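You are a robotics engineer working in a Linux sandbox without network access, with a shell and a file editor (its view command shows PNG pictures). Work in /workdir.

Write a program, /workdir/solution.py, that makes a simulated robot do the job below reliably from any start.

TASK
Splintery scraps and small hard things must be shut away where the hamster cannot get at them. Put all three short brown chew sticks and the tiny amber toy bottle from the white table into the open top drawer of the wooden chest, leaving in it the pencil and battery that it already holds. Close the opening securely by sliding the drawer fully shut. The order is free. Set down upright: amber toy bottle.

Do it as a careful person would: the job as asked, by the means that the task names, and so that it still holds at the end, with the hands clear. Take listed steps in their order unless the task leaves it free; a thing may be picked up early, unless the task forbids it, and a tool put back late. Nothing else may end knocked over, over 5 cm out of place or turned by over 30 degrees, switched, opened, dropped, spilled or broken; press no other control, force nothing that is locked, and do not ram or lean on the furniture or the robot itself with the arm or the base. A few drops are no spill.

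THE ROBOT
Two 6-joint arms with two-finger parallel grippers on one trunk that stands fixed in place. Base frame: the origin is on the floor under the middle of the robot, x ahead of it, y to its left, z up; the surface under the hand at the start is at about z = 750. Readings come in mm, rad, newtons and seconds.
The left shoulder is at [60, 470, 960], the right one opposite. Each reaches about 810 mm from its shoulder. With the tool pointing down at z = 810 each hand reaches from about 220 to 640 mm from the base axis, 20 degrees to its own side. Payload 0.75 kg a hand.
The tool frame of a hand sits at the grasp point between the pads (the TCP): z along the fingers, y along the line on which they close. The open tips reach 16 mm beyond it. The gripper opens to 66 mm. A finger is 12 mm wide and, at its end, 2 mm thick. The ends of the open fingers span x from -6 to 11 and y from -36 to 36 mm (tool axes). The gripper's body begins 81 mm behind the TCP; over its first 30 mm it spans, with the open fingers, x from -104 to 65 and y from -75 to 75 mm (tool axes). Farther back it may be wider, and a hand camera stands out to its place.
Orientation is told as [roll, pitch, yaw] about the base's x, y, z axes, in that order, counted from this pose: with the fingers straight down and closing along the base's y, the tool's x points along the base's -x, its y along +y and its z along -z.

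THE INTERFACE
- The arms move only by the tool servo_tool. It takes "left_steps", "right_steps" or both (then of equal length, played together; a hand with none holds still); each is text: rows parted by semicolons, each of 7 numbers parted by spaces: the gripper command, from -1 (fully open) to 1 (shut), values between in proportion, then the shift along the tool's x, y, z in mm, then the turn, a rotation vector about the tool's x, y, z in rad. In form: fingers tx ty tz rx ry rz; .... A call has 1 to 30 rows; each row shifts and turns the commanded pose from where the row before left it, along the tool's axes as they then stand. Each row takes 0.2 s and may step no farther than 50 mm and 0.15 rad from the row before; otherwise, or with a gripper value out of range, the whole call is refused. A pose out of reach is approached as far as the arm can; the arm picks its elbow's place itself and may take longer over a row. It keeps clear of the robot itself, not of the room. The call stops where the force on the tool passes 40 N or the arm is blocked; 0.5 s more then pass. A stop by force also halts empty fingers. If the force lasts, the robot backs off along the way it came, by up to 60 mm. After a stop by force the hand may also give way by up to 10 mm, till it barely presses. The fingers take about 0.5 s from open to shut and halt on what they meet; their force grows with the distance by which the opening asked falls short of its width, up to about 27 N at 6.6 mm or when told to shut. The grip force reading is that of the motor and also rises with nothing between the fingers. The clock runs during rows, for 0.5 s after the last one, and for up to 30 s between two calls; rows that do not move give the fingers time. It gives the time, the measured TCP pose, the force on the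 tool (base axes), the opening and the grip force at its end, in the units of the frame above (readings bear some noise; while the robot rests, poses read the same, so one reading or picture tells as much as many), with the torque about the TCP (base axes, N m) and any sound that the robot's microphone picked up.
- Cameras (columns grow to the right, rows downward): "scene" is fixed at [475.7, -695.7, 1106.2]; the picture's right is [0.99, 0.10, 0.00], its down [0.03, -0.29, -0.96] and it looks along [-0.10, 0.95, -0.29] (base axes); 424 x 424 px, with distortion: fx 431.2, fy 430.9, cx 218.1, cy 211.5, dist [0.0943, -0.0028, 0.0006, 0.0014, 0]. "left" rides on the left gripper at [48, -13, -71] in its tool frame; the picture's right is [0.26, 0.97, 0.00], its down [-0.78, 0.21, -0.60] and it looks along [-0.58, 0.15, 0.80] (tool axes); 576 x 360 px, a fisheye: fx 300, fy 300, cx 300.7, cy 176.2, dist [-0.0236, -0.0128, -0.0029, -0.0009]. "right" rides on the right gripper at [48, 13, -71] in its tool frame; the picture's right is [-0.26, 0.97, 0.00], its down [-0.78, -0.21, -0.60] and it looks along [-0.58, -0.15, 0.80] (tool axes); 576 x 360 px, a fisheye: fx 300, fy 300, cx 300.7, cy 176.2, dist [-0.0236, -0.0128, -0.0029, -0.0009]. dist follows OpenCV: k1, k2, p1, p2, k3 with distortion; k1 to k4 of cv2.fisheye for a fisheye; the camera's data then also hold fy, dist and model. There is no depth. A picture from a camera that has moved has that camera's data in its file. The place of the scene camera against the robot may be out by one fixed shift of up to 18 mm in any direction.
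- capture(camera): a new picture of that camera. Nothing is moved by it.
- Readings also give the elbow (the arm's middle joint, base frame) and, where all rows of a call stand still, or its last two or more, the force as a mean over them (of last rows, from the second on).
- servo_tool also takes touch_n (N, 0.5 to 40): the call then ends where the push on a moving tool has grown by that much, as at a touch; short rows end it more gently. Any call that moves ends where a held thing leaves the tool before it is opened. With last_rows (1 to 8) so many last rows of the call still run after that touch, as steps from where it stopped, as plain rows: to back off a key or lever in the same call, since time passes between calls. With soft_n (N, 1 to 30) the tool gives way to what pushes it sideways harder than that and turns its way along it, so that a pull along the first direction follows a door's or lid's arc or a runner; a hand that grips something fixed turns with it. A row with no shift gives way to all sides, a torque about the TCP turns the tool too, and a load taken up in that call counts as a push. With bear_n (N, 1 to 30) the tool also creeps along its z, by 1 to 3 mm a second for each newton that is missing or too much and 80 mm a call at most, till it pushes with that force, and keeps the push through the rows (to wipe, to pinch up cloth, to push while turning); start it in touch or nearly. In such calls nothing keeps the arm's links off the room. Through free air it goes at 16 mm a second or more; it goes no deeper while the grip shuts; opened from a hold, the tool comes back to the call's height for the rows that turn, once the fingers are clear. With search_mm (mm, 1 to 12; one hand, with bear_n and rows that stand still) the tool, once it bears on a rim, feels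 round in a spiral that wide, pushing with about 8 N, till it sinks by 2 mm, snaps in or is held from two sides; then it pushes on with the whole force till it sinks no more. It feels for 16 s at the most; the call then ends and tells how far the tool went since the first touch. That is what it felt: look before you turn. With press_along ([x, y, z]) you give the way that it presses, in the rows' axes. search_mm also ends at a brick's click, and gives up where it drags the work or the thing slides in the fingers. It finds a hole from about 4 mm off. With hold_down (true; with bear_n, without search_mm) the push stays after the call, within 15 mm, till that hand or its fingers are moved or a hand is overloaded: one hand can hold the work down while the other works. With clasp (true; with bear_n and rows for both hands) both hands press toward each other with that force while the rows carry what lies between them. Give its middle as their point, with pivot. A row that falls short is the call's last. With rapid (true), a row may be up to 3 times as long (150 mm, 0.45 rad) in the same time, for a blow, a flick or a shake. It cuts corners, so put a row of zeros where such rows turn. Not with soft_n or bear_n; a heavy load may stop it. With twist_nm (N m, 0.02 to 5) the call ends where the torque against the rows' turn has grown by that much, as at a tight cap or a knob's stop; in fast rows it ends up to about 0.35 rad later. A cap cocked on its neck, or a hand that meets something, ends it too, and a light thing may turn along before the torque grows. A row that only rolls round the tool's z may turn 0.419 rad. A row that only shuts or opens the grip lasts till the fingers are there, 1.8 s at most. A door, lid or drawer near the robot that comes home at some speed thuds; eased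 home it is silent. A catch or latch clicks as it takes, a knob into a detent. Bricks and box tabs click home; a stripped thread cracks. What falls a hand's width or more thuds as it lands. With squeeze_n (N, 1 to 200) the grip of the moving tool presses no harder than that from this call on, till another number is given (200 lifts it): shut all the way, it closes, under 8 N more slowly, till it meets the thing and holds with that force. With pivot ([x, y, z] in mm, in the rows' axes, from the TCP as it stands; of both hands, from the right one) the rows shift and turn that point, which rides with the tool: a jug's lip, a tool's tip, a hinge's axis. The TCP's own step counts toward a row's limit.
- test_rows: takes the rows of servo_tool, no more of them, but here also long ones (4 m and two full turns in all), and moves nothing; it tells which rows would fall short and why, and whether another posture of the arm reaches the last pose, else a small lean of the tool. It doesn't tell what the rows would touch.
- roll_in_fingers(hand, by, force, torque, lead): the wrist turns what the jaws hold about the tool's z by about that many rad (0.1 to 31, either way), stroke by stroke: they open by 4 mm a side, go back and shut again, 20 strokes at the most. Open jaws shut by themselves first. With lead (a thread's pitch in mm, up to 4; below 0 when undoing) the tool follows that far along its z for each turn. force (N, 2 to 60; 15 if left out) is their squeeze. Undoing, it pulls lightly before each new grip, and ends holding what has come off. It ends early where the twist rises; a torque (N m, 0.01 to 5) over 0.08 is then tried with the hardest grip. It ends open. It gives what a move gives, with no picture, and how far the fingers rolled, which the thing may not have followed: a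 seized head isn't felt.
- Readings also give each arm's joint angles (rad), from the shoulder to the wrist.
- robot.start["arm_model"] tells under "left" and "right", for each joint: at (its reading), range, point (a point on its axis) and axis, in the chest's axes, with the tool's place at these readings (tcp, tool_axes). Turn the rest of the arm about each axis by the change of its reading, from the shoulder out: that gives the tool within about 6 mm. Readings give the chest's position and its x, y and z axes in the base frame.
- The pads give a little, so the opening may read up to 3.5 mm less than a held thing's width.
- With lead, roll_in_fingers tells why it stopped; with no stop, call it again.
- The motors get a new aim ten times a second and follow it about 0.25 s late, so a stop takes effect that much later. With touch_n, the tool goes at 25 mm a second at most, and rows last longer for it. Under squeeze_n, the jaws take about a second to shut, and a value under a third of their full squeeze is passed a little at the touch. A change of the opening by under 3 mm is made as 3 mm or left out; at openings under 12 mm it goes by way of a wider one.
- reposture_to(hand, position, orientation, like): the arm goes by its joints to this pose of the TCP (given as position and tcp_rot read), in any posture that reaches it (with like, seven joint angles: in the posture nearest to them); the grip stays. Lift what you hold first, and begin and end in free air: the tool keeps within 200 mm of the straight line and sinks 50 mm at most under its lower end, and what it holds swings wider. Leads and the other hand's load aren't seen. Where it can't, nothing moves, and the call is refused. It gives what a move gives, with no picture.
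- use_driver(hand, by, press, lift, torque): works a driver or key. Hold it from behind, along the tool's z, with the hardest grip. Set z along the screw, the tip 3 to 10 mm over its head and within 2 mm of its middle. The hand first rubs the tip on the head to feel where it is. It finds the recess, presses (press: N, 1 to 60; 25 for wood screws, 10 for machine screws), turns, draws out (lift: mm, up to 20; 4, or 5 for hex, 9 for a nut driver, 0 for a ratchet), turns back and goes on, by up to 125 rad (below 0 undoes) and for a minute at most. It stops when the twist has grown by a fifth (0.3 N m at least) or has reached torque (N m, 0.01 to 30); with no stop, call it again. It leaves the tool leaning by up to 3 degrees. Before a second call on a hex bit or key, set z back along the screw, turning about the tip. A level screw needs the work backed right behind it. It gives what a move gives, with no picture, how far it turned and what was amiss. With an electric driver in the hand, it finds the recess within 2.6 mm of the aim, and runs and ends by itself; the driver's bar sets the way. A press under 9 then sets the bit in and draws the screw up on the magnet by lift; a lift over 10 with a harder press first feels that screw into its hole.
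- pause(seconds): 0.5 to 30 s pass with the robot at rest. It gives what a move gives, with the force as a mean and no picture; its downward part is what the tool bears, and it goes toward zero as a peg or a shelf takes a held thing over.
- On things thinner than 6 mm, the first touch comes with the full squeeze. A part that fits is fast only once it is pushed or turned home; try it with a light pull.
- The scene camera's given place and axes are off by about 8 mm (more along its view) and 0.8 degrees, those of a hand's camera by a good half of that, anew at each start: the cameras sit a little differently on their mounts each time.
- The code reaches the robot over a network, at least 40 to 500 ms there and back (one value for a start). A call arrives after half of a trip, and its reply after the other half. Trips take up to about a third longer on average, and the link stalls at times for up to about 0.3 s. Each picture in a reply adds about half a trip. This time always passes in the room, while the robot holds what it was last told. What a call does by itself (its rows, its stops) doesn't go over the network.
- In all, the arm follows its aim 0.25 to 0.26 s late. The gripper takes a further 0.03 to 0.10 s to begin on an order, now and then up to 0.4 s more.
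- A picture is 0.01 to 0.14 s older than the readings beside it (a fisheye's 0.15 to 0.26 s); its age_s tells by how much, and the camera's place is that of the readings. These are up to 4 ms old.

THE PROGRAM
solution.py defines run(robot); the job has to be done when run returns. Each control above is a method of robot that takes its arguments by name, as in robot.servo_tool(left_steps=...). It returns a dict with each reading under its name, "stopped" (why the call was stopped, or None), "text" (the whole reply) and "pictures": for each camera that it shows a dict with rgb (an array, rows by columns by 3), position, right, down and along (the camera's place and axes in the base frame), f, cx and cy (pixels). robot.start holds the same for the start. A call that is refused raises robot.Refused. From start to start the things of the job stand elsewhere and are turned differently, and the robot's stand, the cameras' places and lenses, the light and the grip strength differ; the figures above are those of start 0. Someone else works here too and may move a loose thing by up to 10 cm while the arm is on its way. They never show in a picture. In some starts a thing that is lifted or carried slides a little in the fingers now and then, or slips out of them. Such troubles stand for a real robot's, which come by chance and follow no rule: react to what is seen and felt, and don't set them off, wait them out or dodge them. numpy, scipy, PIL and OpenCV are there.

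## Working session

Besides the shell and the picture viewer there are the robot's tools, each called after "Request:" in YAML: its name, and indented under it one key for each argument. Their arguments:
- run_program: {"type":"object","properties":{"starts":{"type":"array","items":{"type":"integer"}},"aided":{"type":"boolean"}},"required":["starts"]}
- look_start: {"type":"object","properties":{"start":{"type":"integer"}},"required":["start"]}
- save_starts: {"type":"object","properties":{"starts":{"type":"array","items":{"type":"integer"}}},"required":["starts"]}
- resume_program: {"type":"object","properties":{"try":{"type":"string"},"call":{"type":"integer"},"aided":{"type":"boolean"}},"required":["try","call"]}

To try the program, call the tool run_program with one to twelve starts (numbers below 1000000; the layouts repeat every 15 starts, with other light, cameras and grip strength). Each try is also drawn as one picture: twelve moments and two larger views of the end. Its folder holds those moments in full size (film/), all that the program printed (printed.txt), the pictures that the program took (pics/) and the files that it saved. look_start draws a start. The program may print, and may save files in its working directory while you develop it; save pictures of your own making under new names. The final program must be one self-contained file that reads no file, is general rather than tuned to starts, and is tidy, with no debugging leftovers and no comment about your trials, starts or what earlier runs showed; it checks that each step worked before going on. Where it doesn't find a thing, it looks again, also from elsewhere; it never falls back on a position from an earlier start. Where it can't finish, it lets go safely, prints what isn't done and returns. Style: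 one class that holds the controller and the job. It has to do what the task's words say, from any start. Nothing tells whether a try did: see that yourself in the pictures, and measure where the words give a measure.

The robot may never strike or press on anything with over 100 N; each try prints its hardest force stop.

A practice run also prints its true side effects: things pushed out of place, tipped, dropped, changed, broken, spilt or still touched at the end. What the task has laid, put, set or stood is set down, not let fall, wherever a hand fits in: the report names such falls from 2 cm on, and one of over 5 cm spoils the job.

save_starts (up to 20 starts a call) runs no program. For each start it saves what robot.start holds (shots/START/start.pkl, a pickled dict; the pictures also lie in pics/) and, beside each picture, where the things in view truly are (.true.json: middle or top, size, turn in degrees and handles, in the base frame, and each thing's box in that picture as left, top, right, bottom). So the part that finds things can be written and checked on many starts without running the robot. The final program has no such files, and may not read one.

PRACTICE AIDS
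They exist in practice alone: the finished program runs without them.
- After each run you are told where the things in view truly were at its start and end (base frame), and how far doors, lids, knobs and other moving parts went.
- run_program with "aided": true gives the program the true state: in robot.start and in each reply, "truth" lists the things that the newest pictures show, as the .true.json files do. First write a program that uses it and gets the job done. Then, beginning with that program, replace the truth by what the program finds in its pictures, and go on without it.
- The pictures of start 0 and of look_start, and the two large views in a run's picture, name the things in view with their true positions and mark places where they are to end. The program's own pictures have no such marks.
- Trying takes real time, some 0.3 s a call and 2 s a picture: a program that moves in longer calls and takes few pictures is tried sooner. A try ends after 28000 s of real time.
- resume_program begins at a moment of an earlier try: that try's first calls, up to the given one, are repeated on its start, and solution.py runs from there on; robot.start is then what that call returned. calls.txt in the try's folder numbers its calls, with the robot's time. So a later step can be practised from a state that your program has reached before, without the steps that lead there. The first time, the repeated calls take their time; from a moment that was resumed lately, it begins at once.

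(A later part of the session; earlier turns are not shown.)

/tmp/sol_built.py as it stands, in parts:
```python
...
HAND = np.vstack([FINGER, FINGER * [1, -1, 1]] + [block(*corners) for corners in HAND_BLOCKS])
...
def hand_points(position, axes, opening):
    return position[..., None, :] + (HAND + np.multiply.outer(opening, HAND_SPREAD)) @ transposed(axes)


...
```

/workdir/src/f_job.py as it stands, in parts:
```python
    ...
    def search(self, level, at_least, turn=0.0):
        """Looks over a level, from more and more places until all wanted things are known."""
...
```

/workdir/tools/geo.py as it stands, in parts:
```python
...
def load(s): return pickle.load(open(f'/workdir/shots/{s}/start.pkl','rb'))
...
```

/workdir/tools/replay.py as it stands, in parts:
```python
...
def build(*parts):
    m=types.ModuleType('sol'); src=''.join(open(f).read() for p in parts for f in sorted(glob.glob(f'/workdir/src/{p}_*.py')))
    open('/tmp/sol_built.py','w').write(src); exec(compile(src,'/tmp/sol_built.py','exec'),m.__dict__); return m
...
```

```bash
cd /workdir; cat src/d_move.py src/e_plan.py
```

```text
    # Moving. A posture is the joints' true angles: their readings with the estimated offsets.

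    def offsets(self, hand):
        return self.estimate[0][self.arms[hand].errors[:6]]

    def posture(self, hand):
        return self.joints_for(hand, *self.read_frame(hand)) + self.offsets(hand)

    def tool(self, hand):
        return self.frame_at(hand, self.posture(hand))

    def send(self, hand, rows, **options):
        """Plays rows of shifts and turns; a stop puts the command where the tool is."""
        arm = self.arms[hand]
        grip = 1 - 2 * arm.opening / WIDE
        for first in range(0, len(rows), 30):
            text = ";".join(" ".join(f"{value:.5f}" for value in (grip, *row)) for row in rows[first:first + 30])
            self.readings = self.robot.servo_tool(**{hand + "_steps": text}, **options)
            if self.readings["stopped"]:
                arm.command, arm.ways = self.read_frame(hand), np.zeros(6)
                raise Setback(f"the {hand} arm stopped: {self.readings['stopped']}")

    def set_fingers(self, hand, opening, **options):
        self.arms[hand].opening = opening
        self.send(hand, np.zeros((1, 6)), **options)
        return self.readings[hand + "_opening"]

    def turn_joints(self, hand, change, speed, take_up=True):
        """Turns the joints by so much; one that reverses is told to take up its lag as well."""
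        arm = self.arms[hand]
        moving = np.abs(change) > 0.0015
        ways = np.where(moving & take_up, np.sign(change), arm.ways)
        start = self.joints_for(hand, *arm.command)
        goal = start + change * moving + FRICTION_LAG * (ways - arm.ways)

        def rows_of(count):
            positions, axes = self.frame_at(hand, np.linspace(start, goal, count + 1))
            positions[0], axes[0] = arm.command
            turns = Rotation.from_matrix(transposed(axes[:-1]) @ axes[1:]).as_rotvec()
            return np.c_[np.einsum("ni,nij->nj", np.diff(positions, axis=0), axes[:-1]), turns]

        length = 16 * np.linalg.norm(rows_of(16).reshape(-1, 2, 3) * [[1], [300]], axis=2).max()
        rows = rows_of(int(length / (0.2 * speed)) + 1)
        arm.command, arm.ways = self.frame_at(hand, goal), ways
        self.send(hand, rows)

    def move(self, hand, position, axes, speed, take_up=True):
        self.turn_joints(hand, self.joints_for(hand, position, axes) - self.posture(hand), speed, take_up)

    def shift(self, hand, way, speed=80, take_up=True):
        position, axes = self.tool(hand)
        self.move(hand, position + way, axes, speed, take_up)

    def travel(self, hand, position, axes):
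        """Goes to a pose, over whatever is in the way."""
        relief = cv2.dilate(self.relief(), disc(35))
        ends = [self.tool(hand), (position, axes)]
        for height in min(end[0][2] for end in ends) + np.arange(0, 300, 10):
            stops = [(np.r_[point[:2], max(point[2], height)], turn) for point, turn in ends]
            path = np.linspace(*(self.joints_for(hand, *stop) for stop in stops), 40)
            points = hand_points(*self.frame_at(hand, path), self.arms[hand].opening)
            if (points[..., 2] > np.maximum(relief[cell_of(points)], LEVELS["table"] + 35) + 22).all():
                break
        if height > ends[0][0][2] + 3:
            self.move(hand, *stops[0], 120)
        self.move(hand, *stops[1], 190)
        if height > position[2] + 3:
            self.move(hand, position, axes, 120)
        if np.linalg.norm(self.tool(hand)[0] - position) > 30:
            raise Setback(f"the {hand} hand did not get where it was sent")

    def touch_down(self, hand, lowest):
        """Lowers the hand in small steps until it bears on something, and eases off; tells the TCP's height."""
        stalls, height = 0, self.tool(hand)[0][2]
        while stalls < 2:
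            if height < lowest:
                raise Setback("there is nothing under the hand")
            self.shift(hand, -2.5 * UP, 30)
            before, height = height, self.tool(hand)[0][2]
            stalls = stalls + 1 if before - height < 0.9 else 0
        self.shift(hand, 4 * UP, 30, take_up=False)
        return height

    def park(self, hand):
        position = np.array([300.0, self.arms[hand].shoulder[1], 1030])
        if np.linalg.norm(self.tool(hand)[0] - position) > 40:
            self.travel(hand, position, DOWN)

    def make_way(self, hand):
        self.park(HANDS[1 - HANDS.index(hand)])

    # Planning.

    def relief(self, skip=None):
        """How high the furniture and all things but one stand, on the map."""
        if self.drawer is None:
            return np.full(GRID.shape[:2], CHEST_TOP, np.float32)
        x, y = np.moveaxis(relative(GRID, self.drawer.pose), -1, 0)
        box = (x > 0) & (abs(y) < INSIDE_HALF_WIDTH + WALL)
        parts = [(GRID[..., 0] < STAND_FRONT, STAND_TOP),
                 ((x > -KNOB) & (x < 0) & (abs(y) < KNOB / 2), KNOB_TOP),
                 ((x > 0) & (x < PANEL_THICKNESS) & (abs(y) < PANEL_HALF_WIDTH), PANEL_TOP),
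                 (box & ((x < INSIDE_FRONT) | (abs(y) > INSIDE_HALF_WIDTH)), RIM_TOP),
                 ((x > self.drawer.travel - CHEST_OVERHANG) & (y > -CHEST_HALF_WIDTH), CHEST_TOP)]
        relief = cv2.dilate(np.max([part * np.float32(top) for part, top in parts], 0), disc(8))
        for level, clear in self.clear.items():
            clutter = cv2.morphologyEx(clear.astype(np.uint8), cv2.MORPH_CLOSE, disc(30)) & ~clear
            clutter = cv2.morphologyEx(clutter, cv2.MORPH_OPEN, disc(2))
            relief = np.maximum(relief, clutter * np.float32(LEVELS[level] + 14))
        for thing in self.things:
            if thing is not skip:
                corners = SHAPES[thing.shape].corners * ([2.2, 2.2, 1] if thing.shape == "bottle" else 1)
                cells = np.column_stack(cell_of(placed(corners, thing.pose))[::-1]).astype(np.int32)
                top = LEVELS[thing.level] + corners[:, 2].max()
                relief = np.maximum(relief, cv2.fillConvexPoly(np.zeros_like(relief), cv2.convexHull(cells), top))
        return relief

    @staticmethod
    def with_gaps(relief):
        return np.dstack([cv2.dilate(relief, disc(beside)) + below for beside, below in GAPS])

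    def strain(self, hand, position, axes, opening, gaps):
        """What speaks against each of these poses: joints near their ends and things near the hand."""
        joints = self.joints_for(hand, position, axes) - self.offsets(hand)
        within = ((joints > JOINT_LIMITS[0]) & (joints < JOINT_LIMITS[1])).all(-1)
        points = hand_points(position[within], np.broadcast_to(axes, within.shape + (3, 3))[within],
                             np.broadcast_to(opening, within.shape)[within])
        crowding = (gaps[cell_of(points)] > points[..., 2:]).any(1) @ GAP_COSTS
        cost = np.full(within.shape, np.inf)
        cost[within] = crowding
        return cost + 20 * np.maximum(0.8 - joints[..., 2], 0) ** 2 + joints ** 2 @ [0, 0, 0, 0.3, 0, 0.15]

    def viewpoint(self, hand, target, height, yaw):
        """A pose from which the camera, about so high above a target, sees it between the fingers."""
        mount = self.arms[hand].mount[0]
        turn, pitch, roll, higher = (grid.ravel() for grid in np.meshgrid(
            np.radians(np.arange(-60, 61, 20)), np.radians(np.arange(-20, 36, 5)), np.radians(np.arange(-30, 31, 7.5)),
            [0, 30, 60, 100]))
        axes = attitude(yaw + turn, pitch, roll)
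        ray = axes @ [-0.39, -mount[1] / 100, 0.92]
        position = target + ray * ((height + higher) / ray[:, 2])[:, None] - axes @ mount
        relief = cv2.dilate(np.maximum(self.relief(), LEVELS["table"] + 25), disc(10)) + 12
        cost = self.strain(hand, position, axes, WIDE, self.with_gaps(relief))
        cost += 3 * turn ** 2 + 12 * pitch ** 2 + 14 * roll ** 2 + higher / 25
        best = cost.argmin()
        if cost[best] > GAP_COSTS[0]:
            raise Setback(f"the {hand} hand cannot look there")
        return position[best], axes[best]

    def spots(self, level, shape, relief):
        """Free places on a level, those nearest the left arm first, and what speaks against each, by a thing's yaw."""
        free = (self.clear[level] & (relief == 0)).astype(np.uint8)
        room = cv2.distanceTransform(free, cv2.DIST_L2, 5) * CELL
        spots = GRID[::10, ::10][room[::10, ::10] > 18]
        spots = spots[np.argsort(np.linalg.norm(spots - self.arms["left"].shoulder[:2], axis=1))[:200]]
        body = np.linspace(-1, 1, 5)[:, None, None] * SHAPES[shape].keys[-1, 0] * np.c_[np.cos(YAWS), np.sin(YAWS)]
        room = room[cell_of(spots[:, None, None] + body)].min(1)
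        cramp = np.where(room > 16, 12 * np.maximum(1 - room / (45 if shape == "bottle" else 33), 0) ** 2, np.inf)
        depth = relative(spots, self.drawer.pose)[:, :1] * (level == "drawer")
        return spots, cramp + (depth / 130) ** 2

    def grasps(self, hand, thing, gaps):
        """The ways to take a thing. A stick may be met askew; the fingers turn it as they close."""
        skews = {"stick": np.arange(-45, 46, 7.5), "bottle": np.arange(0, 180, 10), "fallen bottle": [-10, 0, 10]}
        rolls = np.arange(-15, 16, 5) if thing.shape == "stick" else [0]
        flip, pitch, skew, roll = (grid.ravel() for grid in np.meshgrid(
            [0, 1], PITCHES, np.radians(skews[thing.shape]), np.radians(rolls)))
        yaw = thing.pose[2] + np.pi * flip + skew
        skew = skew * (thing.shape != "bottle")
        opening = 25 + (11 + 10 * np.abs(np.sin(skew))) / np.cos(skew)
        axes = attitude(yaw, np.radians(pitch), roll)
        cost = self.strain(hand, resting(thing.pose[:2], thing.level, axes, opening), axes, opening, gaps)
        cost += self.lean_cost(pitch) + 11 * skew ** 2 + 50 * roll ** 2
        return SimpleNamespace(flip=flip, pitch=pitch, yaw=yaw, axes=axes, opening=opening, cost=cost)

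    @staticmethod
    def lean_cost(pitch):
        return (pitch / np.where(pitch > 0, 27, 18)) ** 2

    def plan(self, thing, hands=HANDS):
        """The best next step for a thing: into the drawer, upright, or to where one of these can be done."""
        relief = self.relief(skip=thing)
        gaps = self.with_gaps(relief)
        axes = attitude(YAWS, np.radians(PITCHES)[:, None, None])
        spots, cramp, rests = {}, {}, {}
        for level in LEVELS:
            spots[level], cramp[level] = self.spots(level, thing.shape, relief)
            for hand in HANDS:
                position = resting(spots[level][:, None], level, axes, 36)
                rests[hand, level] = dict(zip(PITCHES, self.strain(hand, position, axes, 36, gaps)))

        def ending(hand, flip, pitch, level, put_pitch, shape, extra=0.0):
            cost = rests[hand, level][put_pitch] + cramp[level] + extra
            if not np.isfinite(cost).any():
                return []
            spot, yaw = np.unravel_index(cost.argmin(), cost.shape)
            return [SimpleNamespace(hand=hand, flip=flip, pitch=pitch, level=level, shape=shape, cost=cost.min(),
                                    pose=np.r_[spots[level][spot], YAWS[yaw] - np.pi * flip],
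                                    put_axes=attitude(YAWS[yaw], np.radians(put_pitch)))]

        holds = list(itertools.product(HANDS, (0, 1), PITCHES))
        if thing.shape == "fallen bottle":
            steps = [step for hand in HANDS for flip, (pitch, put_pitch) in enumerate(RAISING_PITCHES)
                     for step in ending(hand, flip, pitch, "table", put_pitch, "bottle")]
        else:
            steps = [step for hold in holds for step in ending(*hold, "drawer", hold[2], thing.shape)]
        half_turn = len(YAWS) // 2
        later = np.full(cramp["table"].shape, np.inf)
        for step in steps:
            cost = np.roll(rests[step.hand, "table"][step.pitch], half_turn * step.flip, 1)
            cost = cost.min(1, keepdims=True) if thing.shape == "bottle" else cost
            later = np.minimum(later, cost + self.lean_cost(step.pitch) + step.cost + RELAY_COST)
        steps += [step for hold in holds for step in ending(
            *hold, "table", hold[2], thing.shape, np.roll(later, half_turn * hold[1], 1))]

        grasps = {hand: self.grasps(hand, thing, gaps) for hand in hands}
        steps = [step for step in steps if step.hand in hands]
        for step in steps:
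            ways = grasps[step.hand]
            cost = np.where((ways.flip == step.flip) & (ways.pitch == step.pitch), ways.cost, np.inf)
            step.cost += cost.min()
            way = cost.argmin()
            step.yaw, step.axes, step.opening = ways.yaw[way], ways.axes[way], ways.opening[way]
        best = min(steps, key=lambda step: step.cost, default=None)
        if best is None or not np.isfinite(best.cost):
            raise Setback(f"the {thing.shape} is out of reach")
        return best
```

```bash
cd /workdir; cat src/f_job.py src/g_shut.py src/y_run.py src/z_dev.py
```

```text
    # Finding things.

    def look_at(self, hand, target, height, yaw):
        self.make_way(hand)
        self.travel(hand, *self.viewpoint(hand, target, height, yaw))
        self.arms[hand].opening = WIDE
        self.send(hand, np.zeros((3, 6)))
        return self.look(hand)

    def look_round(self, hand, spot, level, sights):
        """Looks at a spot from each (height, turn from the shoulder's line) that the hand can get to."""
        x, y = spot - self.arms[hand].shoulder[:2]
        views = []
        for height, turn in sights:
            with suppress(Setback):
                views.append(self.look_at(hand, np.r_[spot, LEVELS[level]], height, np.arctan2(y, x) + turn))
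        return views

    def by_drawer(self, x, y, z=0.0):
        return placed([x, y, z], self.drawer.pose)

    def find_drawer(self):
        """Looks for the open drawer with the left hand; returns the views that show where it is."""
        start = self.tool("left")[0]
        for aside in (0, -150, 150, -300):
            self.drawer = None
            with suppress(Setback):
                target = np.array([start[0] + 50, start[1] + aside, LEVELS["drawer"]])
                self.drawer = self.locate_drawer([self.look_at("left", target, 340, 0.0)])
                views = [self.look_at("left", self.by_drawer(x, y, LEVELS["drawer"]), 320, self.drawer.pose[2] + turn)
                         for x, y, turn in ((85, 20, 0.15), (85, -20, -0.35), (210, 0, -0.25))]
                self.drawer = self.locate_drawer(views)
                if self.drawer.score > 0.2:
                    return views
        self.drawer = None
        raise Setback("the open drawer was not found")

    def search(self, level, at_least, turn=0.0):
        """Looks over a level, from more and more places until all wanted things are known."""
        views = []
        for x, y in SEARCH[level]:
            if len(views) >= at_least and not self.missing(self.things):
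                break
            views += self.look_round("left" if level == "drawer" else "right", self.by_drawer(x, y)[:2], level,
                                     [(250, turn)])
        return views

    def survey(self):
        """Finds the drawer and the things. Seeing the same things from several sides shows each arm's errors."""
        drawer_views = self.find_drawer()
        views = drawer_views + self.search("drawer", 2) + self.search("table", 2)
        for hand in HANDS[::-1]:
            spots = sorted((thing.pose[:2] for thing in self.things),
                           key=lambda spot: np.linalg.norm(spot - self.arms[hand].shoulder[:2]))
            if spots:
                views += self.look_round(hand, np.mean(spots[:3], 0), "table", [(250, -0.7), (210, 0), (250, 0.7)])
        self.drawer = self.locate_drawer(drawer_views)
        for clear in self.clear.values():
            clear[:] = False
        for view in views:
            self.map_view(view)

    def inspect(self, hand, thing, yaw):
        """Looks at a thing from close by; tells whether it is there."""
        for height, turn in ((160, 0), (190, 0.5), (220, -0.5)):
            view = self.look_at(hand, np.r_[thing.pose[:2], LEVELS[thing.level]], height, yaw + turn)
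            if not among(thing, self.things):
                return False
            if among(thing, view.things):
                return True
        if thing.sighted < 3:
            self.forget(thing)
        return among(thing, self.things)

    @staticmethod
    def missing(things):
        return [kind for kind, count in WANTED.items() if sum(thing.kind == kind for thing in things) < count]

    def stowed(self):
        return [thing for thing in self.things if thing.level == "drawer" and thing.shape in WANTED]

    # Moving things.

    def holds(self, hand):
        return self.arms[hand].opening == 0 and 5 < self.readings[hand + "_opening"] < 22

    def lower(self, hand, position, axes, by_feel):
        """Comes down on a position, the last so many mm by feel; tells how far above it the hand comes to rest."""
        self.travel(hand, position + 60 * UP, axes)
        for height in by_feel + np.array([14, 7, 0]):
            self.move(hand, position + height * UP, axes, 60)
            off = self.tool(hand)[0] - position
            if np.hypot(*off[:2]) < 1.5:
                break
        if off[2] > by_feel + 3:
            self.shift(hand, (by_feel - off[2]) * UP, 40)
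        return self.touch_down(hand, position[2] - 15) - position[2]

    def take(self, thing, step):
        hand, axes = step.hand, step.axes
        position = resting(thing.pose[:2], thing.level, axes, step.opening)
        self.set_fingers(hand, step.opening)
        if self.lower(hand, position, axes, 10) > 9:
            raise Setback(f"the fingers came down on something beside the {thing.shape}")
        if abs(axes[2, 1]) > 0.12:
            # The lower finger of a rolled hand leaves the surface as it closes.
            self.set_fingers(hand, 20)
            self.touch_down(hand, position[2] - 15)
        self.set_fingers(hand, 0, squeeze_n=SQUEEZE)
        if not self.holds(hand):
            raise Setback(f"the fingers missed the {thing.shape}")
        self.forget(thing)

    def put(self, hand, place, axes):
        """Sets the held thing down at a place (shape, level and pose); returns it as it should now lie."""
        self.shift(hand, 50 * UP)
        self.lower(hand, resting(place.pose[:2], place.level, axes, 11), axes, 18)
        if not self.holds(hand):
            raise Setback(f"the {place.shape} slipped out of the fingers")
        self.set_fingers(hand, 36)
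        thing = SimpleNamespace(shape=place.shape, kind=SHAPES[place.shape].kind, level=place.level, pose=place.pose,
                                sighted=1, setbacks=0)
        self.things.append(thing)
        self.estimate = (np.r_[self.estimate[0], thing.pose], block_diag(self.estimate[1], np.diag([10, 10, 0.3]) ** 2))
        return thing

    def let_go(self, hand):
        """Opens the fingers, lowering first what they may still hold, and lifts the hand clear."""
        if self.holds(hand):
            with suppress(Setback):
                self.touch_down(hand, LEVELS["table"])
        self.set_fingers(hand, max(self.arms[hand].opening, 36))
        self.shift(hand, 60 * UP)

    def transfer(self, thing):
        """Brings a thing one step on, and looks at how it then lies."""
        step = self.plan(thing)
        hand = step.hand
        if not self.inspect(hand, thing, step.yaw):
            return
        step = self.plan(thing, [hand])
        try:
            self.take(thing, step)
            try:
                thing = self.put(hand, step, step.put_axes)
            except Setback:
                if self.holds(hand):
                    self.put(hand, thing, step.axes)
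                raise
        finally:
            self.let_go(hand)
        ahead = -step.put_axes[:, 0]
        self.inspect(hand, thing, np.arctan2(ahead[1], ahead[0]))

    def confirm(self):
        """Looks once more at everything that should be in the drawer; tells whether it all is."""
        sighted = [thing for view in self.search("drawer", 2) for thing in view.things]
        for thing in self.stowed():
            if not among(thing, sighted):
                self.inspect("left", thing, self.drawer.pose[2])
        return not self.missing(self.stowed())

    def stow(self):
        """Works until all wanted things are in the drawer. The bottle goes first, being easily knocked over."""
        turns, setbacks = [0.3, -0.4, 0.8, -0.8, 0.0], 0
        for _ in range(40):
            kinds = self.missing(self.stowed())
            waiting = [thing for thing in self.things if thing.kind in kinds and not among(thing, self.stowed())]
            waiting.sort(key=lambda thing: (thing.setbacks // 2, thing.kind != "bottle",
                                            np.linalg.norm(thing.pose[:2] - self.arms["left"].shoulder[:2])))
            try:
                if not kinds:
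                    if self.confirm():
                        return
                elif waiting and setbacks < 10:
                    self.transfer(waiting[0])
                elif turns and not waiting:
                    turn = turns.pop(0)
                    for level in LEVELS:
                        self.search(level, 0, turn)
                else:
                    return
            except Setback as setback:
                print("Setback:", setback)
                setbacks += 1
                for thing in waiting[:1]:
                    thing.setbacks += 1

    # Shutting the drawer. Friction in a straightening elbow reads as a push and would stop the arm early,
    # so the closed left fingers push in strokes that come from the wrist while the elbow stays as it is.

    def depth_of(self, position, axes):
        """How far the closed hand reaches past the drawer's front."""
        points = hand_points(position, axes, 0.0)
        return np.where(points[..., 2] < PANEL_TOP, relative(points, self.drawer.pose)[..., 0], -np.inf).max(-1)

    def pushing_postures(self, depth):
        """Postures with growing lean in which the hand reaches so far past the drawer's front, beside the knob."""
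        shoulder, yaw = self.arms["left"].shoulder, self.drawer.pose[2]
        height = 840 if self.drawer.travel > 150 else 795
        tip = self.by_drawer(depth, np.copysign(120, relative(shoulder, self.drawer.pose)[1]), height)
        heading = np.arctan2(*(tip - shoulder)[1::-1])
        axes = about(2, heading) @ about(1, -np.radians(np.arange(12, 47, 0.1))) @ about(2, yaw - heading) @ DOWN
        position = tip - TIP * axes[..., 2]
        position -= np.outer(self.depth_of(position, axes) - depth, about(2, yaw)[:, 0])
        return self.joints_for("left", position, axes)

    def push(self, change):
        """Pushes by a turn of the joints and moves the drawer's frame along; tells how far the hand went."""
        before = self.depth_of(*self.tool("left"))
        try:
            self.turn_joints("left", change, 30)
        finally:
            depth = self.depth_of(*self.tool("left"))
            self.drawer.pose[:2] = self.by_drawer(max(depth, 0), 0)[:2]
            self.drawer.travel -= max(depth, 0)
        return depth - before

    def stroke(self, length, by_feel):
        """Pushes the drawer by a length, the last so many mm in small steps; tells whether it met a stop."""
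        end = self.pushing_postures(length)
        end = end[end[:, 4] > 0.3][-1]
        start = self.pushing_postures(-15)
        start = start[np.abs(start[:, 2] - end[2]).argmin()]
        if self.depth_of(*self.tool("left")) > -40:
            self.move("left", *self.frame_at("left", start), 80)
        else:
            self.travel("left", *self.frame_at("left", start))
        per_mm = (end - start) / (length + 15)
        try:
            self.push(per_mm * max(length - by_feel - self.depth_of(*self.tool("left")), 0))
            stalls = 0
            for _ in range(int(by_feel / 2)):
                stalls = stalls + 1 if self.push(2.5 * per_mm) < 0.9 else 0
                if stalls == 2:
                    return True
        except Setback:
            return True
        return False

    def shut_drawer(self):
        """Tells whether the drawer has come to a stop at the chest, from which a further stroke does not move it."""
        self.make_way("left")
        self.park("left")
        self.set_fingers("left", 0)
        inward = about(2, self.drawer.pose[2])[:, 0]
        shut = False
        for _ in range(16):
            left = self.drawer.travel
            with suppress(Setback):
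                if left > 60:
                    self.stroke((left - 42) / np.ceil((left - 42) / 65), 0)
                elif self.stroke(max(left, 0) + 14, 30):
                    shut = left - self.drawer.travel < 1.5 and self.drawer.travel < 15
            with suppress(Setback):
                self.shift("left", -(60 if shut else 18) * inward, 60)
            if shut:
                break
        return shut

    def run(self):
        shut = False
        try:
            self.survey()
            self.stow()
            shut = self.shut_drawer()
        except (Setback, self.robot.Refused) as setback:
            print("Stopped:", setback)
        for hand in HANDS:
            with suppress(Setback, self.robot.Refused):
                if self.holds(hand):
                    self.let_go(hand)
                self.park(hand)
        undone = [f"a {kind} is not in the drawer as it should be" for kind in self.missing(self.stowed())]
        undone += [] if shut else ["the drawer is not shut"]
        print("Not done: " + "; ".join(undone) if undone else "Done: everything is in the drawer, and it is shut.")


def run(robot):
    Job(robot).run()


# ---- dev only ----
import pickle, traceback, time
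np.set_printoptions(precision=1, suppress=True, linewidth=220)
LOG = []
def say(*a):
    with open('say.txt', 'a') as f: print(*a, file=f)
class Proxy:
    def __init__(self, robot):
        self.r = robot; self.start = robot.start; self.Refused = robot.Refused; self.n = 0; self.truth = {}
        self.note(robot.start); LOG.append(('start', robot.start, None))
    def note(self, r):
        self.last_truth = r.get('truth') or []
    def __getattr__(self, name):
        def call(**k):
            r = getattr(self.r, name)(**k); self.n += 1; self.note(r)
            LOG.append((name, {a: b for a, b in r.items() if a != 'text' or r.get('stopped')}, k))
            extra = [(a, b) for a, b in r.items() if ('short' in a or 'sound' in a)]
            if extra or r.get('stopped'): say('   !!', self.n, r.get('stopped'), extra)
            return r
        return call
def wrap(name, after):
    f = getattr(Job, name)
    def g(self, *a, **k):
        r = f(self, *a, **k); after(self, r, *a, **k); return r
    setattr(Job, name, g)
def terr(j, t):
    c = [np.array(u['centre'][:2]) for u in j.robot.last_truth if u['name'].endswith(t.kind)]
    return min((t.pose[:2] - x for x in c), key=np.linalg.norm) if c else t.pose[:2]
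def T(j): return '#%d t%.0f' % (j.robot.n, j.readings['time'])
wrap('look', lambda j, v, h: say(T(j), 'look', h, v.position.round(), *['%s%s%d%s' % (t.shape[0], t.level[0], t.sighted, terr(j, t)) for t in v.things], '/', len(j.things)))
wrap('locate_drawer', lambda j, d, v: say('drawer', d.pose[:2], np.degrees(d.pose[2]).round(1), d.travel, '%.2f %.2f' % (d.score, d.chest)))
wrap('plan', lambda j, p, t, hands=None: say('plan', t.shape, t.level, t.pose[:2], '%s>%s pitch %d skew %d roll %d cost %.1f' % (p.hand, p.level, p.pitch, np.degrees((p.yaw - t.pose[2] + np.pi / 2) % np.pi - np.pi / 2), np.degrees(np.arcsin(p.axes[2, 1])), p.cost), p.pose[:2], np.degrees(p.pose[2]).round()))
wrap('move', lambda j, r, h, p, a, s, *x: say('   .', T(j), h[0], p.round(), 'err', j.tool(h)[0] - p, np.degrees(Rotation.from_matrix(j.tool(h)[1] @ a.T).as_rotvec()), 'F', j.readings[h + '_ft_force']))
wrap('lower', lambda j, r, h, p, a, x: say(T(j), 'touch', h, '%.1f' % r, 'err', j.tool(h)[0] - p, 'F', j.readings[h + '_ft_force']))
wrap('set_fingers', lambda j, r, h, o, **k: say(T(j), 'fingers', h, round(o), r, j.readings[h + '_grip_force']) if o < 25 else 0)
wrap('survey', lambda j, r: say('errors', *[np.degrees(j.offsets(h)) for h in HANDS], [a.tips_seen for a in j.arms.values()]))
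def dnow(j): return [t['now'] for t in j.robot.last_truth if t['name'].endswith('right craft chest drawer') and t['name'].startswith('top')]
wrap('stroke', lambda j, r, *a: say(T(j), 'stroke', np.round(a, 1), r, 'left %.1f' % j.drawer.travel, dnow(j), 'F', j.readings['left_ft_force']))
wrap('push', lambda j, r, *a: say('   .', T(j), 'push %.1f' % r, 'F', j.readings['left_ft_force'], dnow(j)))
_init = Setback.__init__
def _sb(self, m): say('SETBACK', m); _init(self, m)
Setback.__init__ = _sb
def run(robot):
    job = Job(Proxy(robot))
    try: job.run()
    except Exception: say(traceback.format_exc()); print(traceback.format_exc()[-600:])
    say(T(job), 'end', *['%s%s%s' % (t.shape[0], t.level[0], t.pose[:2]) for t in job.things])
    pickle.dump(LOG, open('log.pkl', 'wb'))
```

```bash
cd /workdir; cat tools/replay.py; cat tools/t11.py; cat tools/t8.py
```

```text
import sys,types,pickle,glob,time,json; sys.path.insert(0,'/workdir/tools')
import numpy as np, cv2
np.set_printoptions(precision=1,suppress=True,linewidth=200)
def build(*parts):
    m=types.ModuleType('sol'); src=''.join(open(f).read() for p in parts for f in sorted(glob.glob(f'/workdir/src/{p}_*.py')))
    open('/tmp/sol_built.py','w').write(src); exec(compile(src,'/tmp/sol_built.py','exec'),m.__dict__); return m
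def log(run): return pickle.load(open(f'/workdir/runs/{run}/log.pkl','rb'))
def caps(run):
    """start, [(hand, picture, truth, call number)]"""
    L=log(run)
    if any(k=='cap' for k,r,e in L):
        return L[0][1],[(e[0],r['pictures'][e[0]],r.get('truth'),e[1]) for k,r,e in L if k=='cap' and e[0]!='scene']
    return L[0][1],[(e['camera'],r['pictures'][e['camera']],r.get('truth'),n) for n,(k,r,e) in enumerate(L) if k=='capture' and e['camera']!='scene']
OFF={0:(0,0),6:(-50,-50),1:(-50,-100),12:(-50,-100),13:(-50,-100),8:(-100,-150),5:(-150,-200),9:(0,250)}
def drawer_of(run): return np.array([415.,256])+OFF.get(int(run.split('start')[1].split('_')[0])%15,(-50,0))
# joint readings and tracked deflection per call
from replay import *
from scipy.spatial.transform import Rotation
S=build('a','b','c','d'); run=sys.argv[1]; a,b=int(sys.argv[2]),int(sys.argv[3])
L=log(run); j=S.Job(types.SimpleNamespace(start=L[0][1])); cmd={h:j.arms[h].command for h in S.HANDS}
np.set_printoptions(precision=2)
for n,(k,r,e) in enumerate(L):
    if k!='servo_tool': continue
    h='left' if 'left_steps' in e else 'right'; p,R=cmd[h]
    for row in e[h+'_steps'].split(';'):
        v=np.array(row.split(),float); p=p+R@v[1:4]; R=R@S.rotation(v[4:])
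    j.readings=r; cmd[h]=j.read_frame(h) if r['stopped'] else (p,R)
    if a<=n<=b:
        q=j.joints_for(h,*j.read_frame(h)); keys=[x for x in r if x not in L[1][1]]
        print(n,h[0],np.round(r[h+'_position']),q,'defl',(1000*(j.joints_for(h,*cmd[h])-q)).round(),r[h+'_ft_force'],[(x,r[x]) for x in keys if 'allow' not in x])
# offline planner test on true layouts
from replay import *
S=build('a','b','c','d','e')
def truth(s):
    T={}
    for f in glob.glob(f'/workdir/shots/{s}/pics/*.true.json'):
        d=json.load(open(f)); d=d if isinstance(d,list) else d.get('things',d)
        for t in d: T[(t['name'],tuple(t.get('centre',t.get('top',[0]))))]=t
    return T
def setup(s):
    st=pickle.load(open(f'/workdir/shots/{s}/start.pkl','rb')); j=S.Job(types.SimpleNamespace(start=st)); T=truth(s)
    D=np.array([c for (n,c) in T if n.endswith('inside')][0][:2])-[208,0]
    j.drawer=types.SimpleNamespace(pose=np.r_[D,0],travel=340.)
    x,y=np.moveaxis(S.GRID-D,-1,0)
    j.clear['table']=(x>-145)&(y<-256)&(x<400)&(y>-700)&~((abs(y+426)<14)&(abs(x-215)<70))&(np.hypot(x-195,y+516)>62)
    px,py=np.moveaxis(S.relative(S.GRID,np.r_[D+[179,3],np.radians(-73)]),-1,0)
    j.clear['drawer']=(x>31)&(x<327)&(abs(y)<150)&~((abs(px)<85)&(abs(py)<6))&(np.hypot(x-280,y+12)>25)
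    for (n,c),t in T.items():
        if n in('chew stick','amber toy bottle'):
            k=n.split()[-1]; j.things.append(types.SimpleNamespace(shape=k,kind=k,level='table',pose=np.r_[c[:2],np.radians(t['yaw'])]))
    j.things.sort(key=lambda t:t.shape)
    return j,D
def show(j,t,D):
    p=j.plan(t); z=p.axes[:,2]
    sk=np.degrees((p.yaw-t.pose[2]+np.pi/2)%np.pi-np.pi/2); roll=np.degrees(np.arcsin(p.axes[2,1]))
    o='%s%s>%s p%d%s c%.0f'%(p.hand[0],'' ,p.level[0],p.pitch,(' s%d r%d'%(sk,roll) if t.shape=='stick' and (abs(sk)>1 or abs(roll)>1) else ''),p.cost)+'(%d,%d)'%tuple(p.pose[:2]-D)
    t.pose,t.level,t.shape=p.pose,p.level,p.shape
    return o
if __name__=='__main__':
  for s in map(int,sys.argv[1:]):
    j,D=setup(s); t0=time.time(); n=0; out=[]
    for t in j.things:
        o=[]
        while t.level!='drawer' and len(o)<4:
            try: o.append(show(j,t,D)); n+=1
            except S.Setback as e: o.append('FAIL'); break
        out.append(t.shape[0].upper()+': '+' '.join(o))
    print(s,'%.1fs'%((time.time()-t0)/n),' | '.join(out))
```

```bash
cd /workdir; cat solution.py | tail -60; python3 -c "
import pickle,collections,re
T=pickle.load(open('runs/014_start0/tests.pkl','rb'))
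print(len(T)); 
c=collections.Counter(re.sub(r'[-\d.]+','#',t[4])[:260] for t in T)
for k,v in c.most_common(12): print(v,repr(k))
"
```

```text
        start = self.pushing_postures(-15)
        start = start[np.abs(start[:, 2] - end[2]).argmin()]
        if self.depth_of(*self.tool("left")) > -40:
            self.move("left", *self.frame_at("left", start), 80)
        else:
            self.travel("left", *self.frame_at("left", start))
        per_mm = (end - start) / (length + 15)
        try:
            self.push(per_mm * max(length - by_feel - self.depth_of(*self.tool("left")), 0))
            stalls = 0
            for _ in range(int(by_feel / 2)):
                stalls = stalls + 1 if self.push(2.5 * per_mm) < 0.9 else 0
                if stalls == 2:
                    return True
        except Setback:
            return True
        return False

    def shut_drawer(self):
        """Tells whether the drawer has come to a stop at the chest, from which a further stroke does not move it."""
        self.make_way("left")
        self.park("left")
        self.set_fingers("left", 0)
        inward = about(2, self.drawer.pose[2])[:, 0]
        shut = False
        for _ in range(16):
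            left = self.drawer.travel
            with suppress(Setback):
                if left > 60:
                    self.stroke((left - 42) / np.ceil((left - 42) / 65), 0)
                elif self.stroke(max(left, 0) + 14, 30):
                    shut = left - self.drawer.travel < 1.5 and self.drawer.travel < 15
            with suppress(Setback):
                self.shift("left", -(60 if shut else 18) * inward, 60)
            if shut:
                break
        return shut

def run(robot):
    import pickle
    j = Job(robot); rng = np.random.default_rng(0); out = []
    for hand in HANDS: j.park(hand)
    for hand, count in (("left", 350), ("right", 150)):
        n = 0
        while n < count:
            axes = attitude(rng.uniform(0, 6.283), np.radians(rng.uniform(-30, 45)), np.radians(rng.uniform(-10, 10)))
            p = resting(np.array([rng.uniform(170, 330), rng.uniform(-450, 300)]), "table", axes, 36) + UP * rng.choice([0, 0, 40, 100])
            q = j.joints_for(hand, p, axes)
            if not ((q > JOINT_LIMITS[0]) & (q < JOINT_LIMITS[1])).all(): continue
            pts = hand_points(p, axes, 36.0); d = np.hypot(np.maximum(pts[:, 0] - 150, 0), np.maximum(pts[:, 2] - 895, 0)).min()
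            if not 0 < d < 70: continue
            n += 1
            P, R = j.arms[hand].command; rows = []
            top = j.joints_for(hand, np.r_[p[:2], 1000], axes); q0 = j.joints_for(hand, P, R)
            for pp, RR in [j.frame_at(hand, q0 + f * (top - q0)) for f in (.33, .66, 1)] + [(p, axes)]:
                rows.append(np.r_[0, (pp - P) @ R, Rotation.from_matrix(R.T @ RR).as_rotvec()]); P, R = pp, RR
            try: r = robot.test_rows(**{hand + "_steps": ";".join(" ".join("%.5f" % v for v in row) for row in rows)})["text"]
            except robot.Refused as e: r = "REFUSED " + str(e)
            out.append((hand, p, axes, q, r))
    pickle.dump(out, open("tests.pkl", "wb"))
500
479 'every row is in reach'
7 "left hand would fall short: row # (row #: the arm would meet the robot's body; short by # mm and # rad; no clear posture reaches the last pose from here; it does with the tool turned by [#, #, #] rad about the base axes)"
6 "right hand would fall short: row # (row #: the arm would meet the robot's body; short by # mm and # rad; no clear posture reaches the last pose from here; it does with the tool turned by [#, #, #] rad about the base axes)"
3 "left hand would fall short: row # (row #: the arm would meet the robot's body; short by # mm and # rad; no clear posture reaches the last pose from here)"
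3 "right hand would fall short: row # (row #: the arm would meet the robot's body; short by # mm and # rad; no clear posture reaches the last pose from here)"
2 "left hand would fall short: row # (row #: the arm would meet the robot's body; short by # mm and # rad; another posture of the arm reaches the last pose)"
```

```bash
cd /workdir; cat > tools/t12.py <<'E'
from replay import *
import re
S=build('a','b')
T=pickle.load(open('/workdir/runs/014_start0/tests.pkl','rb'))
rows=[]
for h,p,a,q,txt in T:
    pts=S.hand_points(p,a,36.0)
    low=pts[pts[:,2]<895+20]
    i=np.hypot(np.maximum(pts[:, 0] - 150, 0), np.maximum(pts[:, 2] - 895, 0)).argmin()
    bad='short' in txt
    m=re.search(r'row (\d+) \(row.*short by ([\d.]+) mm',txt)
    rows.append((np.hypot(max(pts[i,0]-150,0),max(pts[i,2]-895,0)),bad,h,p,pts[i],S.HAND[i],m.groups() if m else None,q))
for r in sorted(rows,key=lambda r:r[0]):
    if r[1]: print('%.0f'%r[0],r[2][0],r[3].round(),r[4].round(),r[5],r[6],np.round(r[7],2))
d=np.array([r[0] for r in rows]); b=np.array([r[1] for r in rows])
for lo in range(0,70,10): m=(d>=lo)&(d<lo+10); print(lo,m.sum(),b[m].sum())
E
python3 tools/t12.py
```

```text
0 l [259. -38. 765.] [150. -15. 846.] [ -30.   76. -111.] ('4', '29.0') [-1.2  0.7  1.4  0.4  0.4  2.6]
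1 r [ 182. -174.  811.] [151. -91. 884.] [-30. -76. -81.] ('4', '41.0') [ 1.1  1.   1.8  0.1  1.1 -2.4]
2 l [220.  61. 765.] [152.  88. 853.] [ 30.  76. -81.] ('4', '50.0') [-1.1  0.8  1.8 -0.7  0.5 -1.7]
3 l [244. 203. 768.] [153. 176. 867.] [  30.   76. -111.] ('4', '20.0') [-1.1  0.9  1.9  0.3  0.8 -2.5]
3 l [ 180. -105.  810.] [153. -69. 865.] [-25.1 -33.  -42. ] ('4', '33.0') [-1.2  0.3  0.5 -0.5  1.4  1.4]
3 r [232.  30. 766.] [153.  24. 849.] [ 30. -76. -81.] ('4', '19.0') [1.2 0.7 1.3 0.2 0.6 2.5]
4 l [265.  63. 770.] [154.  25. 842.] [  30.   76. -111.] ('4', '10.0') [-1.3  0.5  1.1  0.4  1.4 -2.6]
6 l [217. 235. 805.] [156. 283. 889.] [ 30.  76. -81.] ('4', '13.0') [-0.7  1.2  2.2 -0.7  0.6 -1. ]
6 r [ 212. -340.  768.] [ 156. -373.  863.] [ 30. -76. -81.] ('4', '55.0') [0.6 1.2 2.4 0.2 0.6 1.1]
7 r [ 222. -193.  767.] [ 157. -186.  862.] [ 30.  76. -81.] ('4', '29.0') [ 1.   0.9  1.8  0.   1.  -0.4]
7 r [ 208. -105.  809.] [ 157. -162.  895.] [-30.  76. -81.] ('4', '34.0') [ 0.9  1.   2.   1.2  0.7 -2.1]
8 l [213. 206. 770.] [158. 254. 859.] [-30. -76. -81.] ('4', '52.0') [-0.7  1.   2.2 -1.1  0.6  2.4]
8 l [230. -62. 770.] [158. -30. 854.] [ 30. -76. -81.] ('4', '10.0') [-1.2  0.5  1.1 -0.2  0.9  0.3]
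10 r [ 231. -194.  768.] [ 160. -139.  872.] [  30.   76. -111.] ('4', '23.0') [ 1.1  1.   1.9 -0.1  0.7  0.5]
13 r [246. 154. 770.] [163.  68. 838.] [  30.   76. -111.] ('4', '4.0') [ 1.2  0.5  1.1  1.   0.3 -1. ]
14 r [174. -16. 811.] [164. -33. 794.] [ 1.  2. 16.] ('4', '39.0') [ 1.1  0.7  1.4  0.7  1.1 -2.4]
15 l [174. 136. 810.] [165. 190. 855.] [-25.1 -33.  -42. ] ('4', '41.0') [-1.   1.   1.8 -0.5  1.   2.4]
16 l [267. 252. 769.] [166. 292. 895.] [  38.    38.  -157.5] ('4', '14.0') [-1.   1.1  2.3  1.3  0.4 -2.3]
18 l [198.  39. 808.] [168. 116. 889.] [-30. -76. -81.] ('4', '39.0') [-1.   0.8  1.7 -1.1  0.9  2.1]
21 l [209. 167. 770.] [170. 150. 901.] [-105.  -26.  -85.] ('4', '20.0') [-0.8  0.9  2.  -0.9  0.8  2.3]
25 r [201.  21. 810.] [175. -31. 850.] [-25.1  33.  -42. ] ('4', '35.0') [ 1.   0.7  1.4  1.   0.9 -2.2]
0 62 13
10 81 6
20 74 2
30 83 0
40 65 0
50 72 0
60 63 0
```

```bash
cd /workdir; cat >> tools/t12.py <<'E'
print()
for top in (860,880,895,910,930,950):
    mx=np.array([S.hand_points(p,a,36.0)[S.hand_points(p,a,36.0)[:,2]<top][:,0].min(initial=999) for h,p,a,q,t in T])
    print(top,'bad max',np.sort(mx[b])[-5:].round(),'good below that',(mx[~b]<mx[b].max()).sum(), 'good min',np.sort(mx[~b])[:8].round())
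print()
for r in sorted(rows,key=lambda r:r[0]):
    if not r[1] and r[0]<12: print('%.0f'%r[0],r[2][0],r[3].round(),r[4].round(),r[5])
E
python3 tools/t12.py | tail -100 | cut -c1-120
```

```text
3 l [ 180. -105.  810.] [153. -69. 865.] [-25.1 -33.  -42. ] ('4', '33.0') [-1.2  0.3  0.5 -0.5  1.4  1.4]
3 r [232.  30. 766.] [153.  24. 849.] [ 30. -76. -81.] ('4', '19.0') [1.2 0.7 1.3 0.2 0.6 2.5]
4 l [265.  63. 770.] [154.  25. 842.] [  30.   76. -111.] ('4', '10.0') [-1.3  0.5  1.1  0.4  1.4 -2.6]
6 l [217. 235. 805.] [156. 283. 889.] [ 30.  76. -81.] ('4', '13.0') [-0.7  1.2  2.2 -0.7  0.6 -1. ]
6 r [ 212. -340.  768.] [ 156. -373.  863.] [ 30. -76. -81.] ('4', '55.0') [0.6 1.2 2.4 0.2 0.6 1.1]
7 r [ 222. -193.  767.] [ 157. -186.  862.] [ 30.  76. -81.] ('4', '29.0') [ 1.   0.9  1.8  0.   1.  -0.4]
7 r [ 208. -105.  809.] [ 157. -162.  895.] [-30.  76. -81.] ('4', '34.0') [ 0.9  1.   2.   1.2  0.7 -2.1]
8 l [213. 206. 770.] [158. 254. 859.] [-30. -76. -81.] ('4', '52.0') [-0.7  1.   2.2 -1.1  0.6  2.4]
8 l [230. -62. 770.] [158. -30. 854.] [ 30. -76. -81.] ('4', '10.0') [-1.2  0.5  1.1 -0.2  0.9  0.3]
10 r [ 231. -194.  768.] [ 160. -139.  872.] [  30.   76. -111.] ('4', '23.0') [ 1.1  1.   1.9 -0.1  0.7  0.5]
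13 r [246. 154. 770.] [163.  68. 838.] [  30.   76. -111.] ('4', '4.0') [ 1.2  0.5  1.1  1.   0.3 -1. ]
14 r [174. -16. 811.] [164. -33. 794.] [ 1.  2. 16.] ('4', '39.0') [ 1.1  0.7  1.4  0.7  1.1 -2.4]
15 l [174. 136. 810.] [165. 190. 855.] [-25.1 -33.  -42. ] ('4', '41.0') [-1.   1.   1.8 -0.5  1.   2.4]
16 l [267. 252. 769.] [166. 292. 895.] [  38.    38.  -157.5] ('4', '14.0') [-1.   1.1  2.3  1.3  0.4 -2.3]
18 l [198.  39. 808.] [168. 116. 889.] [-30. -76. -81.] ('4', '39.0') [-1.   0.8  1.7 -1.1  0.9  2.1]
21 l [209. 167. 770.] [170. 150. 901.] [-105.  -26.  -85.] ('4', '20.0') [-0.8  0.9  2.  -0.9  0.8  2.3]
25 r [201.  21. 810.] [175. -31. 850.] [-25.1  33.  -42. ] ('4', '35.0') [ 1.   0.7  1.4  1.   0.9 -2.2]
0 62 13
10 81 6
20 74 2
30 83 0
40 65 0
50 72 0
60 63 0

860 bad max [170. 171. 174. 175. 179.] good below that 86 good min [154. 154. 154. 155. 156. 156. 157. 158.]
880 bad max [169. 170. 171. 175. 176.] good below that 108 good min [151. 153. 153. 154. 154. 154. 154. 154.]
895 bad max [165. 166. 168. 175. 176.] good below that 134 good min [151. 151. 151. 151. 152. 153. 153. 153.]
910 bad max [165. 166. 168. 170. 175.] good below that 159 good min [104. 111. 125. 126. 130. 133. 135. 136.]
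930 bad max [160. 163. 168. 170. 175.] good below that 185 good min [ 81.  87.  90. 104. 107. 109. 110. 110.]
950 bad max [160. 162. 163. 168. 170.] good below that 177 good min [ 58.  75.  79.  80.  85.  94.  99. 103.]

0 r [185. -83. 869.] [ 149. -104.  895.] [-16.1  22.9 -22. ]
0 l [212.  84. 871.] [149.  23. 895.] [ 66.   0. -62.]
1 l [194. 264. 864.] [151. 215. 891.] [-25.1 -33.  -42. ]
1 l [271.  23. 769.] [151.  37. 884.] [  38.    38.  -157.5]
1 l [251. 167. 770.] [151. 156. 864.] [  30.   76. -111.]
1 l [210. 296. 809.] [151. 294. 882.] [ 66.  25. -62.]
2 l [191. 247. 807.] [152. 213. 885.] [ 66. -25. -62.]
2 l [236.   1. 807.] [140.  39. 897.] [-105.  -26.  -85.]
2 l [204.  70. 808.] [132.  28. 897.] [-83.3  26.  -85. ]
3 l [196.  52. 866.] [153.  52. 891.] [ 18.5  22.9 -22. ]
3 l [179. 208. 866.] [153. 246. 883.] [-16.1 -22.9 -22. ]
3 l [271. 212. 769.] [153. 244. 895.] [-105.    0. -140.]
3 r [ 242. -106.  770.] [ 153. -101.  876.] [-105.  -26.  -85.]
3 r [264. -17. 808.] [153.  20. 881.] [  30.  -76. -111.]
3 l [278.  58. 769.] [142. -56. 898.] [  38.    38.  -212.5]
3 l [211.  92. 868.] [153. 124. 893.] [-25.1 -33.  -42. ]
3 r [ 259. -114.  769.] [153. -63. 871.] [-105.    26.  -112.5]
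4 l [202. 189. 768.] [154. 190. 848.] [ 66.  25. -62.]
4 r [257. -88. 768.] [154. -88. 858.] [-105.  -26.  -85.]
4 l [222. -26. 806.] [154. -26. 871.] [ 66.  25. -62.]
4 l [ 216. -105.  871.] [133. -71. 899.] [ 66.  25. -62.]
4 l [252.  46. 768.] [154. -45. 884.] [-105.  -26. -140.]
4 l [227.  91. 770.] [154.  71. 885.] [-105.  -26.  -85.]
5 l [220. 124. 767.] [155. 113. 834.] [ 66. -25. -62.]
5 l [201. -22. 866.] [145.   2. 900.] [-25.1 -33.  -42. ]
6 l [241.  26. 806.] [156.  -2. 878.] [-30. -76. -81.]
6 r [ 244. -191.  769.] [ 156. -228.  868.] [  30.  -76. -111.]
6 l [173.  17. 870.] [156. -22. 894.] [-16.1  22.9 -22. ]
6 l [238. 268. 869.] [151. 283. 901.] [ 66.  25. -62.]
6 l [251. -56. 766.] [156. -66. 865.] [ -30.  -76. -111.]
6 l [220.  52. 867.] [156.  67. 894.] [-25.1 -33.  -42. ]
6 l [182. 109. 869.] [156. 140. 897.] [-16.1 -22.9 -22. ]
7 r [ 249. -106.  809.] [ 156. -151.  899.] [-105.   26.  -85.]
7 r [262. -54. 768.] [157. -25. 852.] [-105.   26.  -85.]
7 l [221.  50. 868.] [157.  36. 897.] [-25.1 -33.  -42. ]
8 l [192. -21. 870.] [155.  30. 900.] [ 23.5  33.  -42. ]
8 r [259.  30. 769.] [158.  23. 862.] [  30.   76. -111.]
8 l [203. -57. 868.] [148. -84. 903.] [ 23.5 -33.  -42. ]
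8 l [206. 161. 864.] [158. 206. 890.] [-25.1  33.  -42. ]
8 l [205.  94. 870.] [153. 165. 903.] [ 66. -25. -62.]
8 r [190. 138. 871.] [154. 128. 902.] [-16.1  22.9 -22. ]
9 l [224.   9. 865.] [145. 115. 904.] [-105.  -26.  -85.]
9 l [272. 206. 771.] [159. 206. 893.] [  38.    38.  -157.5]
9 l [257.  76. 869.] [148.  66. 904.] [ 30.  76. -81.]
9 l [226.  -3. 871.] [149. -44. 904.] [ 66.  25. -62.]
10 r [177. -95. 868.] [160. -58. 895.] [-16.1 -22.9 -22. ]
10 l [220.  86. 770.] [160.  60. 891.] [-105.  -26.  -85.]
10 l [245. 171. 768.] [160. 179. 843.] [ 66.  25. -90.]
10 l [220. 215. 809.] [157. 241. 902.] [-30. -76. -81.]
10 r [ 278. -203.  807.] [ 160. -201.  877.] [-105.  -26.  -85.]
11 l [208. -22. 867.] [153. -45. 905.] [-25.1  33.  -42. ]
11 r [261.  15. 769.] [161.  43. 860.] [  30.  -76. -111.]
11 r [ 228. -108.  769.] [ 161. -109.  835.] [ 66. -25. -62.]
11 l [189. -35. 810.] [156. -78. 904.] [-61.7  26.  -85. ]
11 r [ 238. -166.  768.] [ 161. -137.  879.] [  30.   76. -111.]
11 l [248. 297. 769.] [161. 283. 842.] [ 66.  25. -90.]
11 l [188. 278. 866.] [161. 312. 889.] [-16.1 -22.9 -22. ]
11 l [ 292. -137.  771.] [ 155. -113.  905.] [  38.  -38. -185.]
11 l [ 206. -125.  870.] [ 161. -114.  888.] [-16.1 -22.9 -22. ]
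11 l [241. 135. 810.] [143. 127. 906.] [-105.   26.  -85.]
11 l [202.  95. 866.] [161.  88. 895.] [ 18.5  22.9 -22. ]
11 r [237. -75. 771.] [161. -43. 881.] [-105.   26.  -85.]
11 l [226. 160. 767.] [161. 170. 862.] [ 30.  76. -81.]
11 l [219. 186. 808.] [147. 186. 906.] [-83.3 -26.  -85. ]
11 r [ 202. -320.  765.] [ 161. -299.  847.] [ 66.  25. -62.]
12 l [221.  51. 807.] [162. 108. 887.] [ 30.  76. -81.]
12 r [ 262. -198.  811.] [ 162. -176.  862.] [ 66. -25. -90.]
12 l [201.  26. 807.] [162.  -3. 887.] [ 66. -25. -62.]
```

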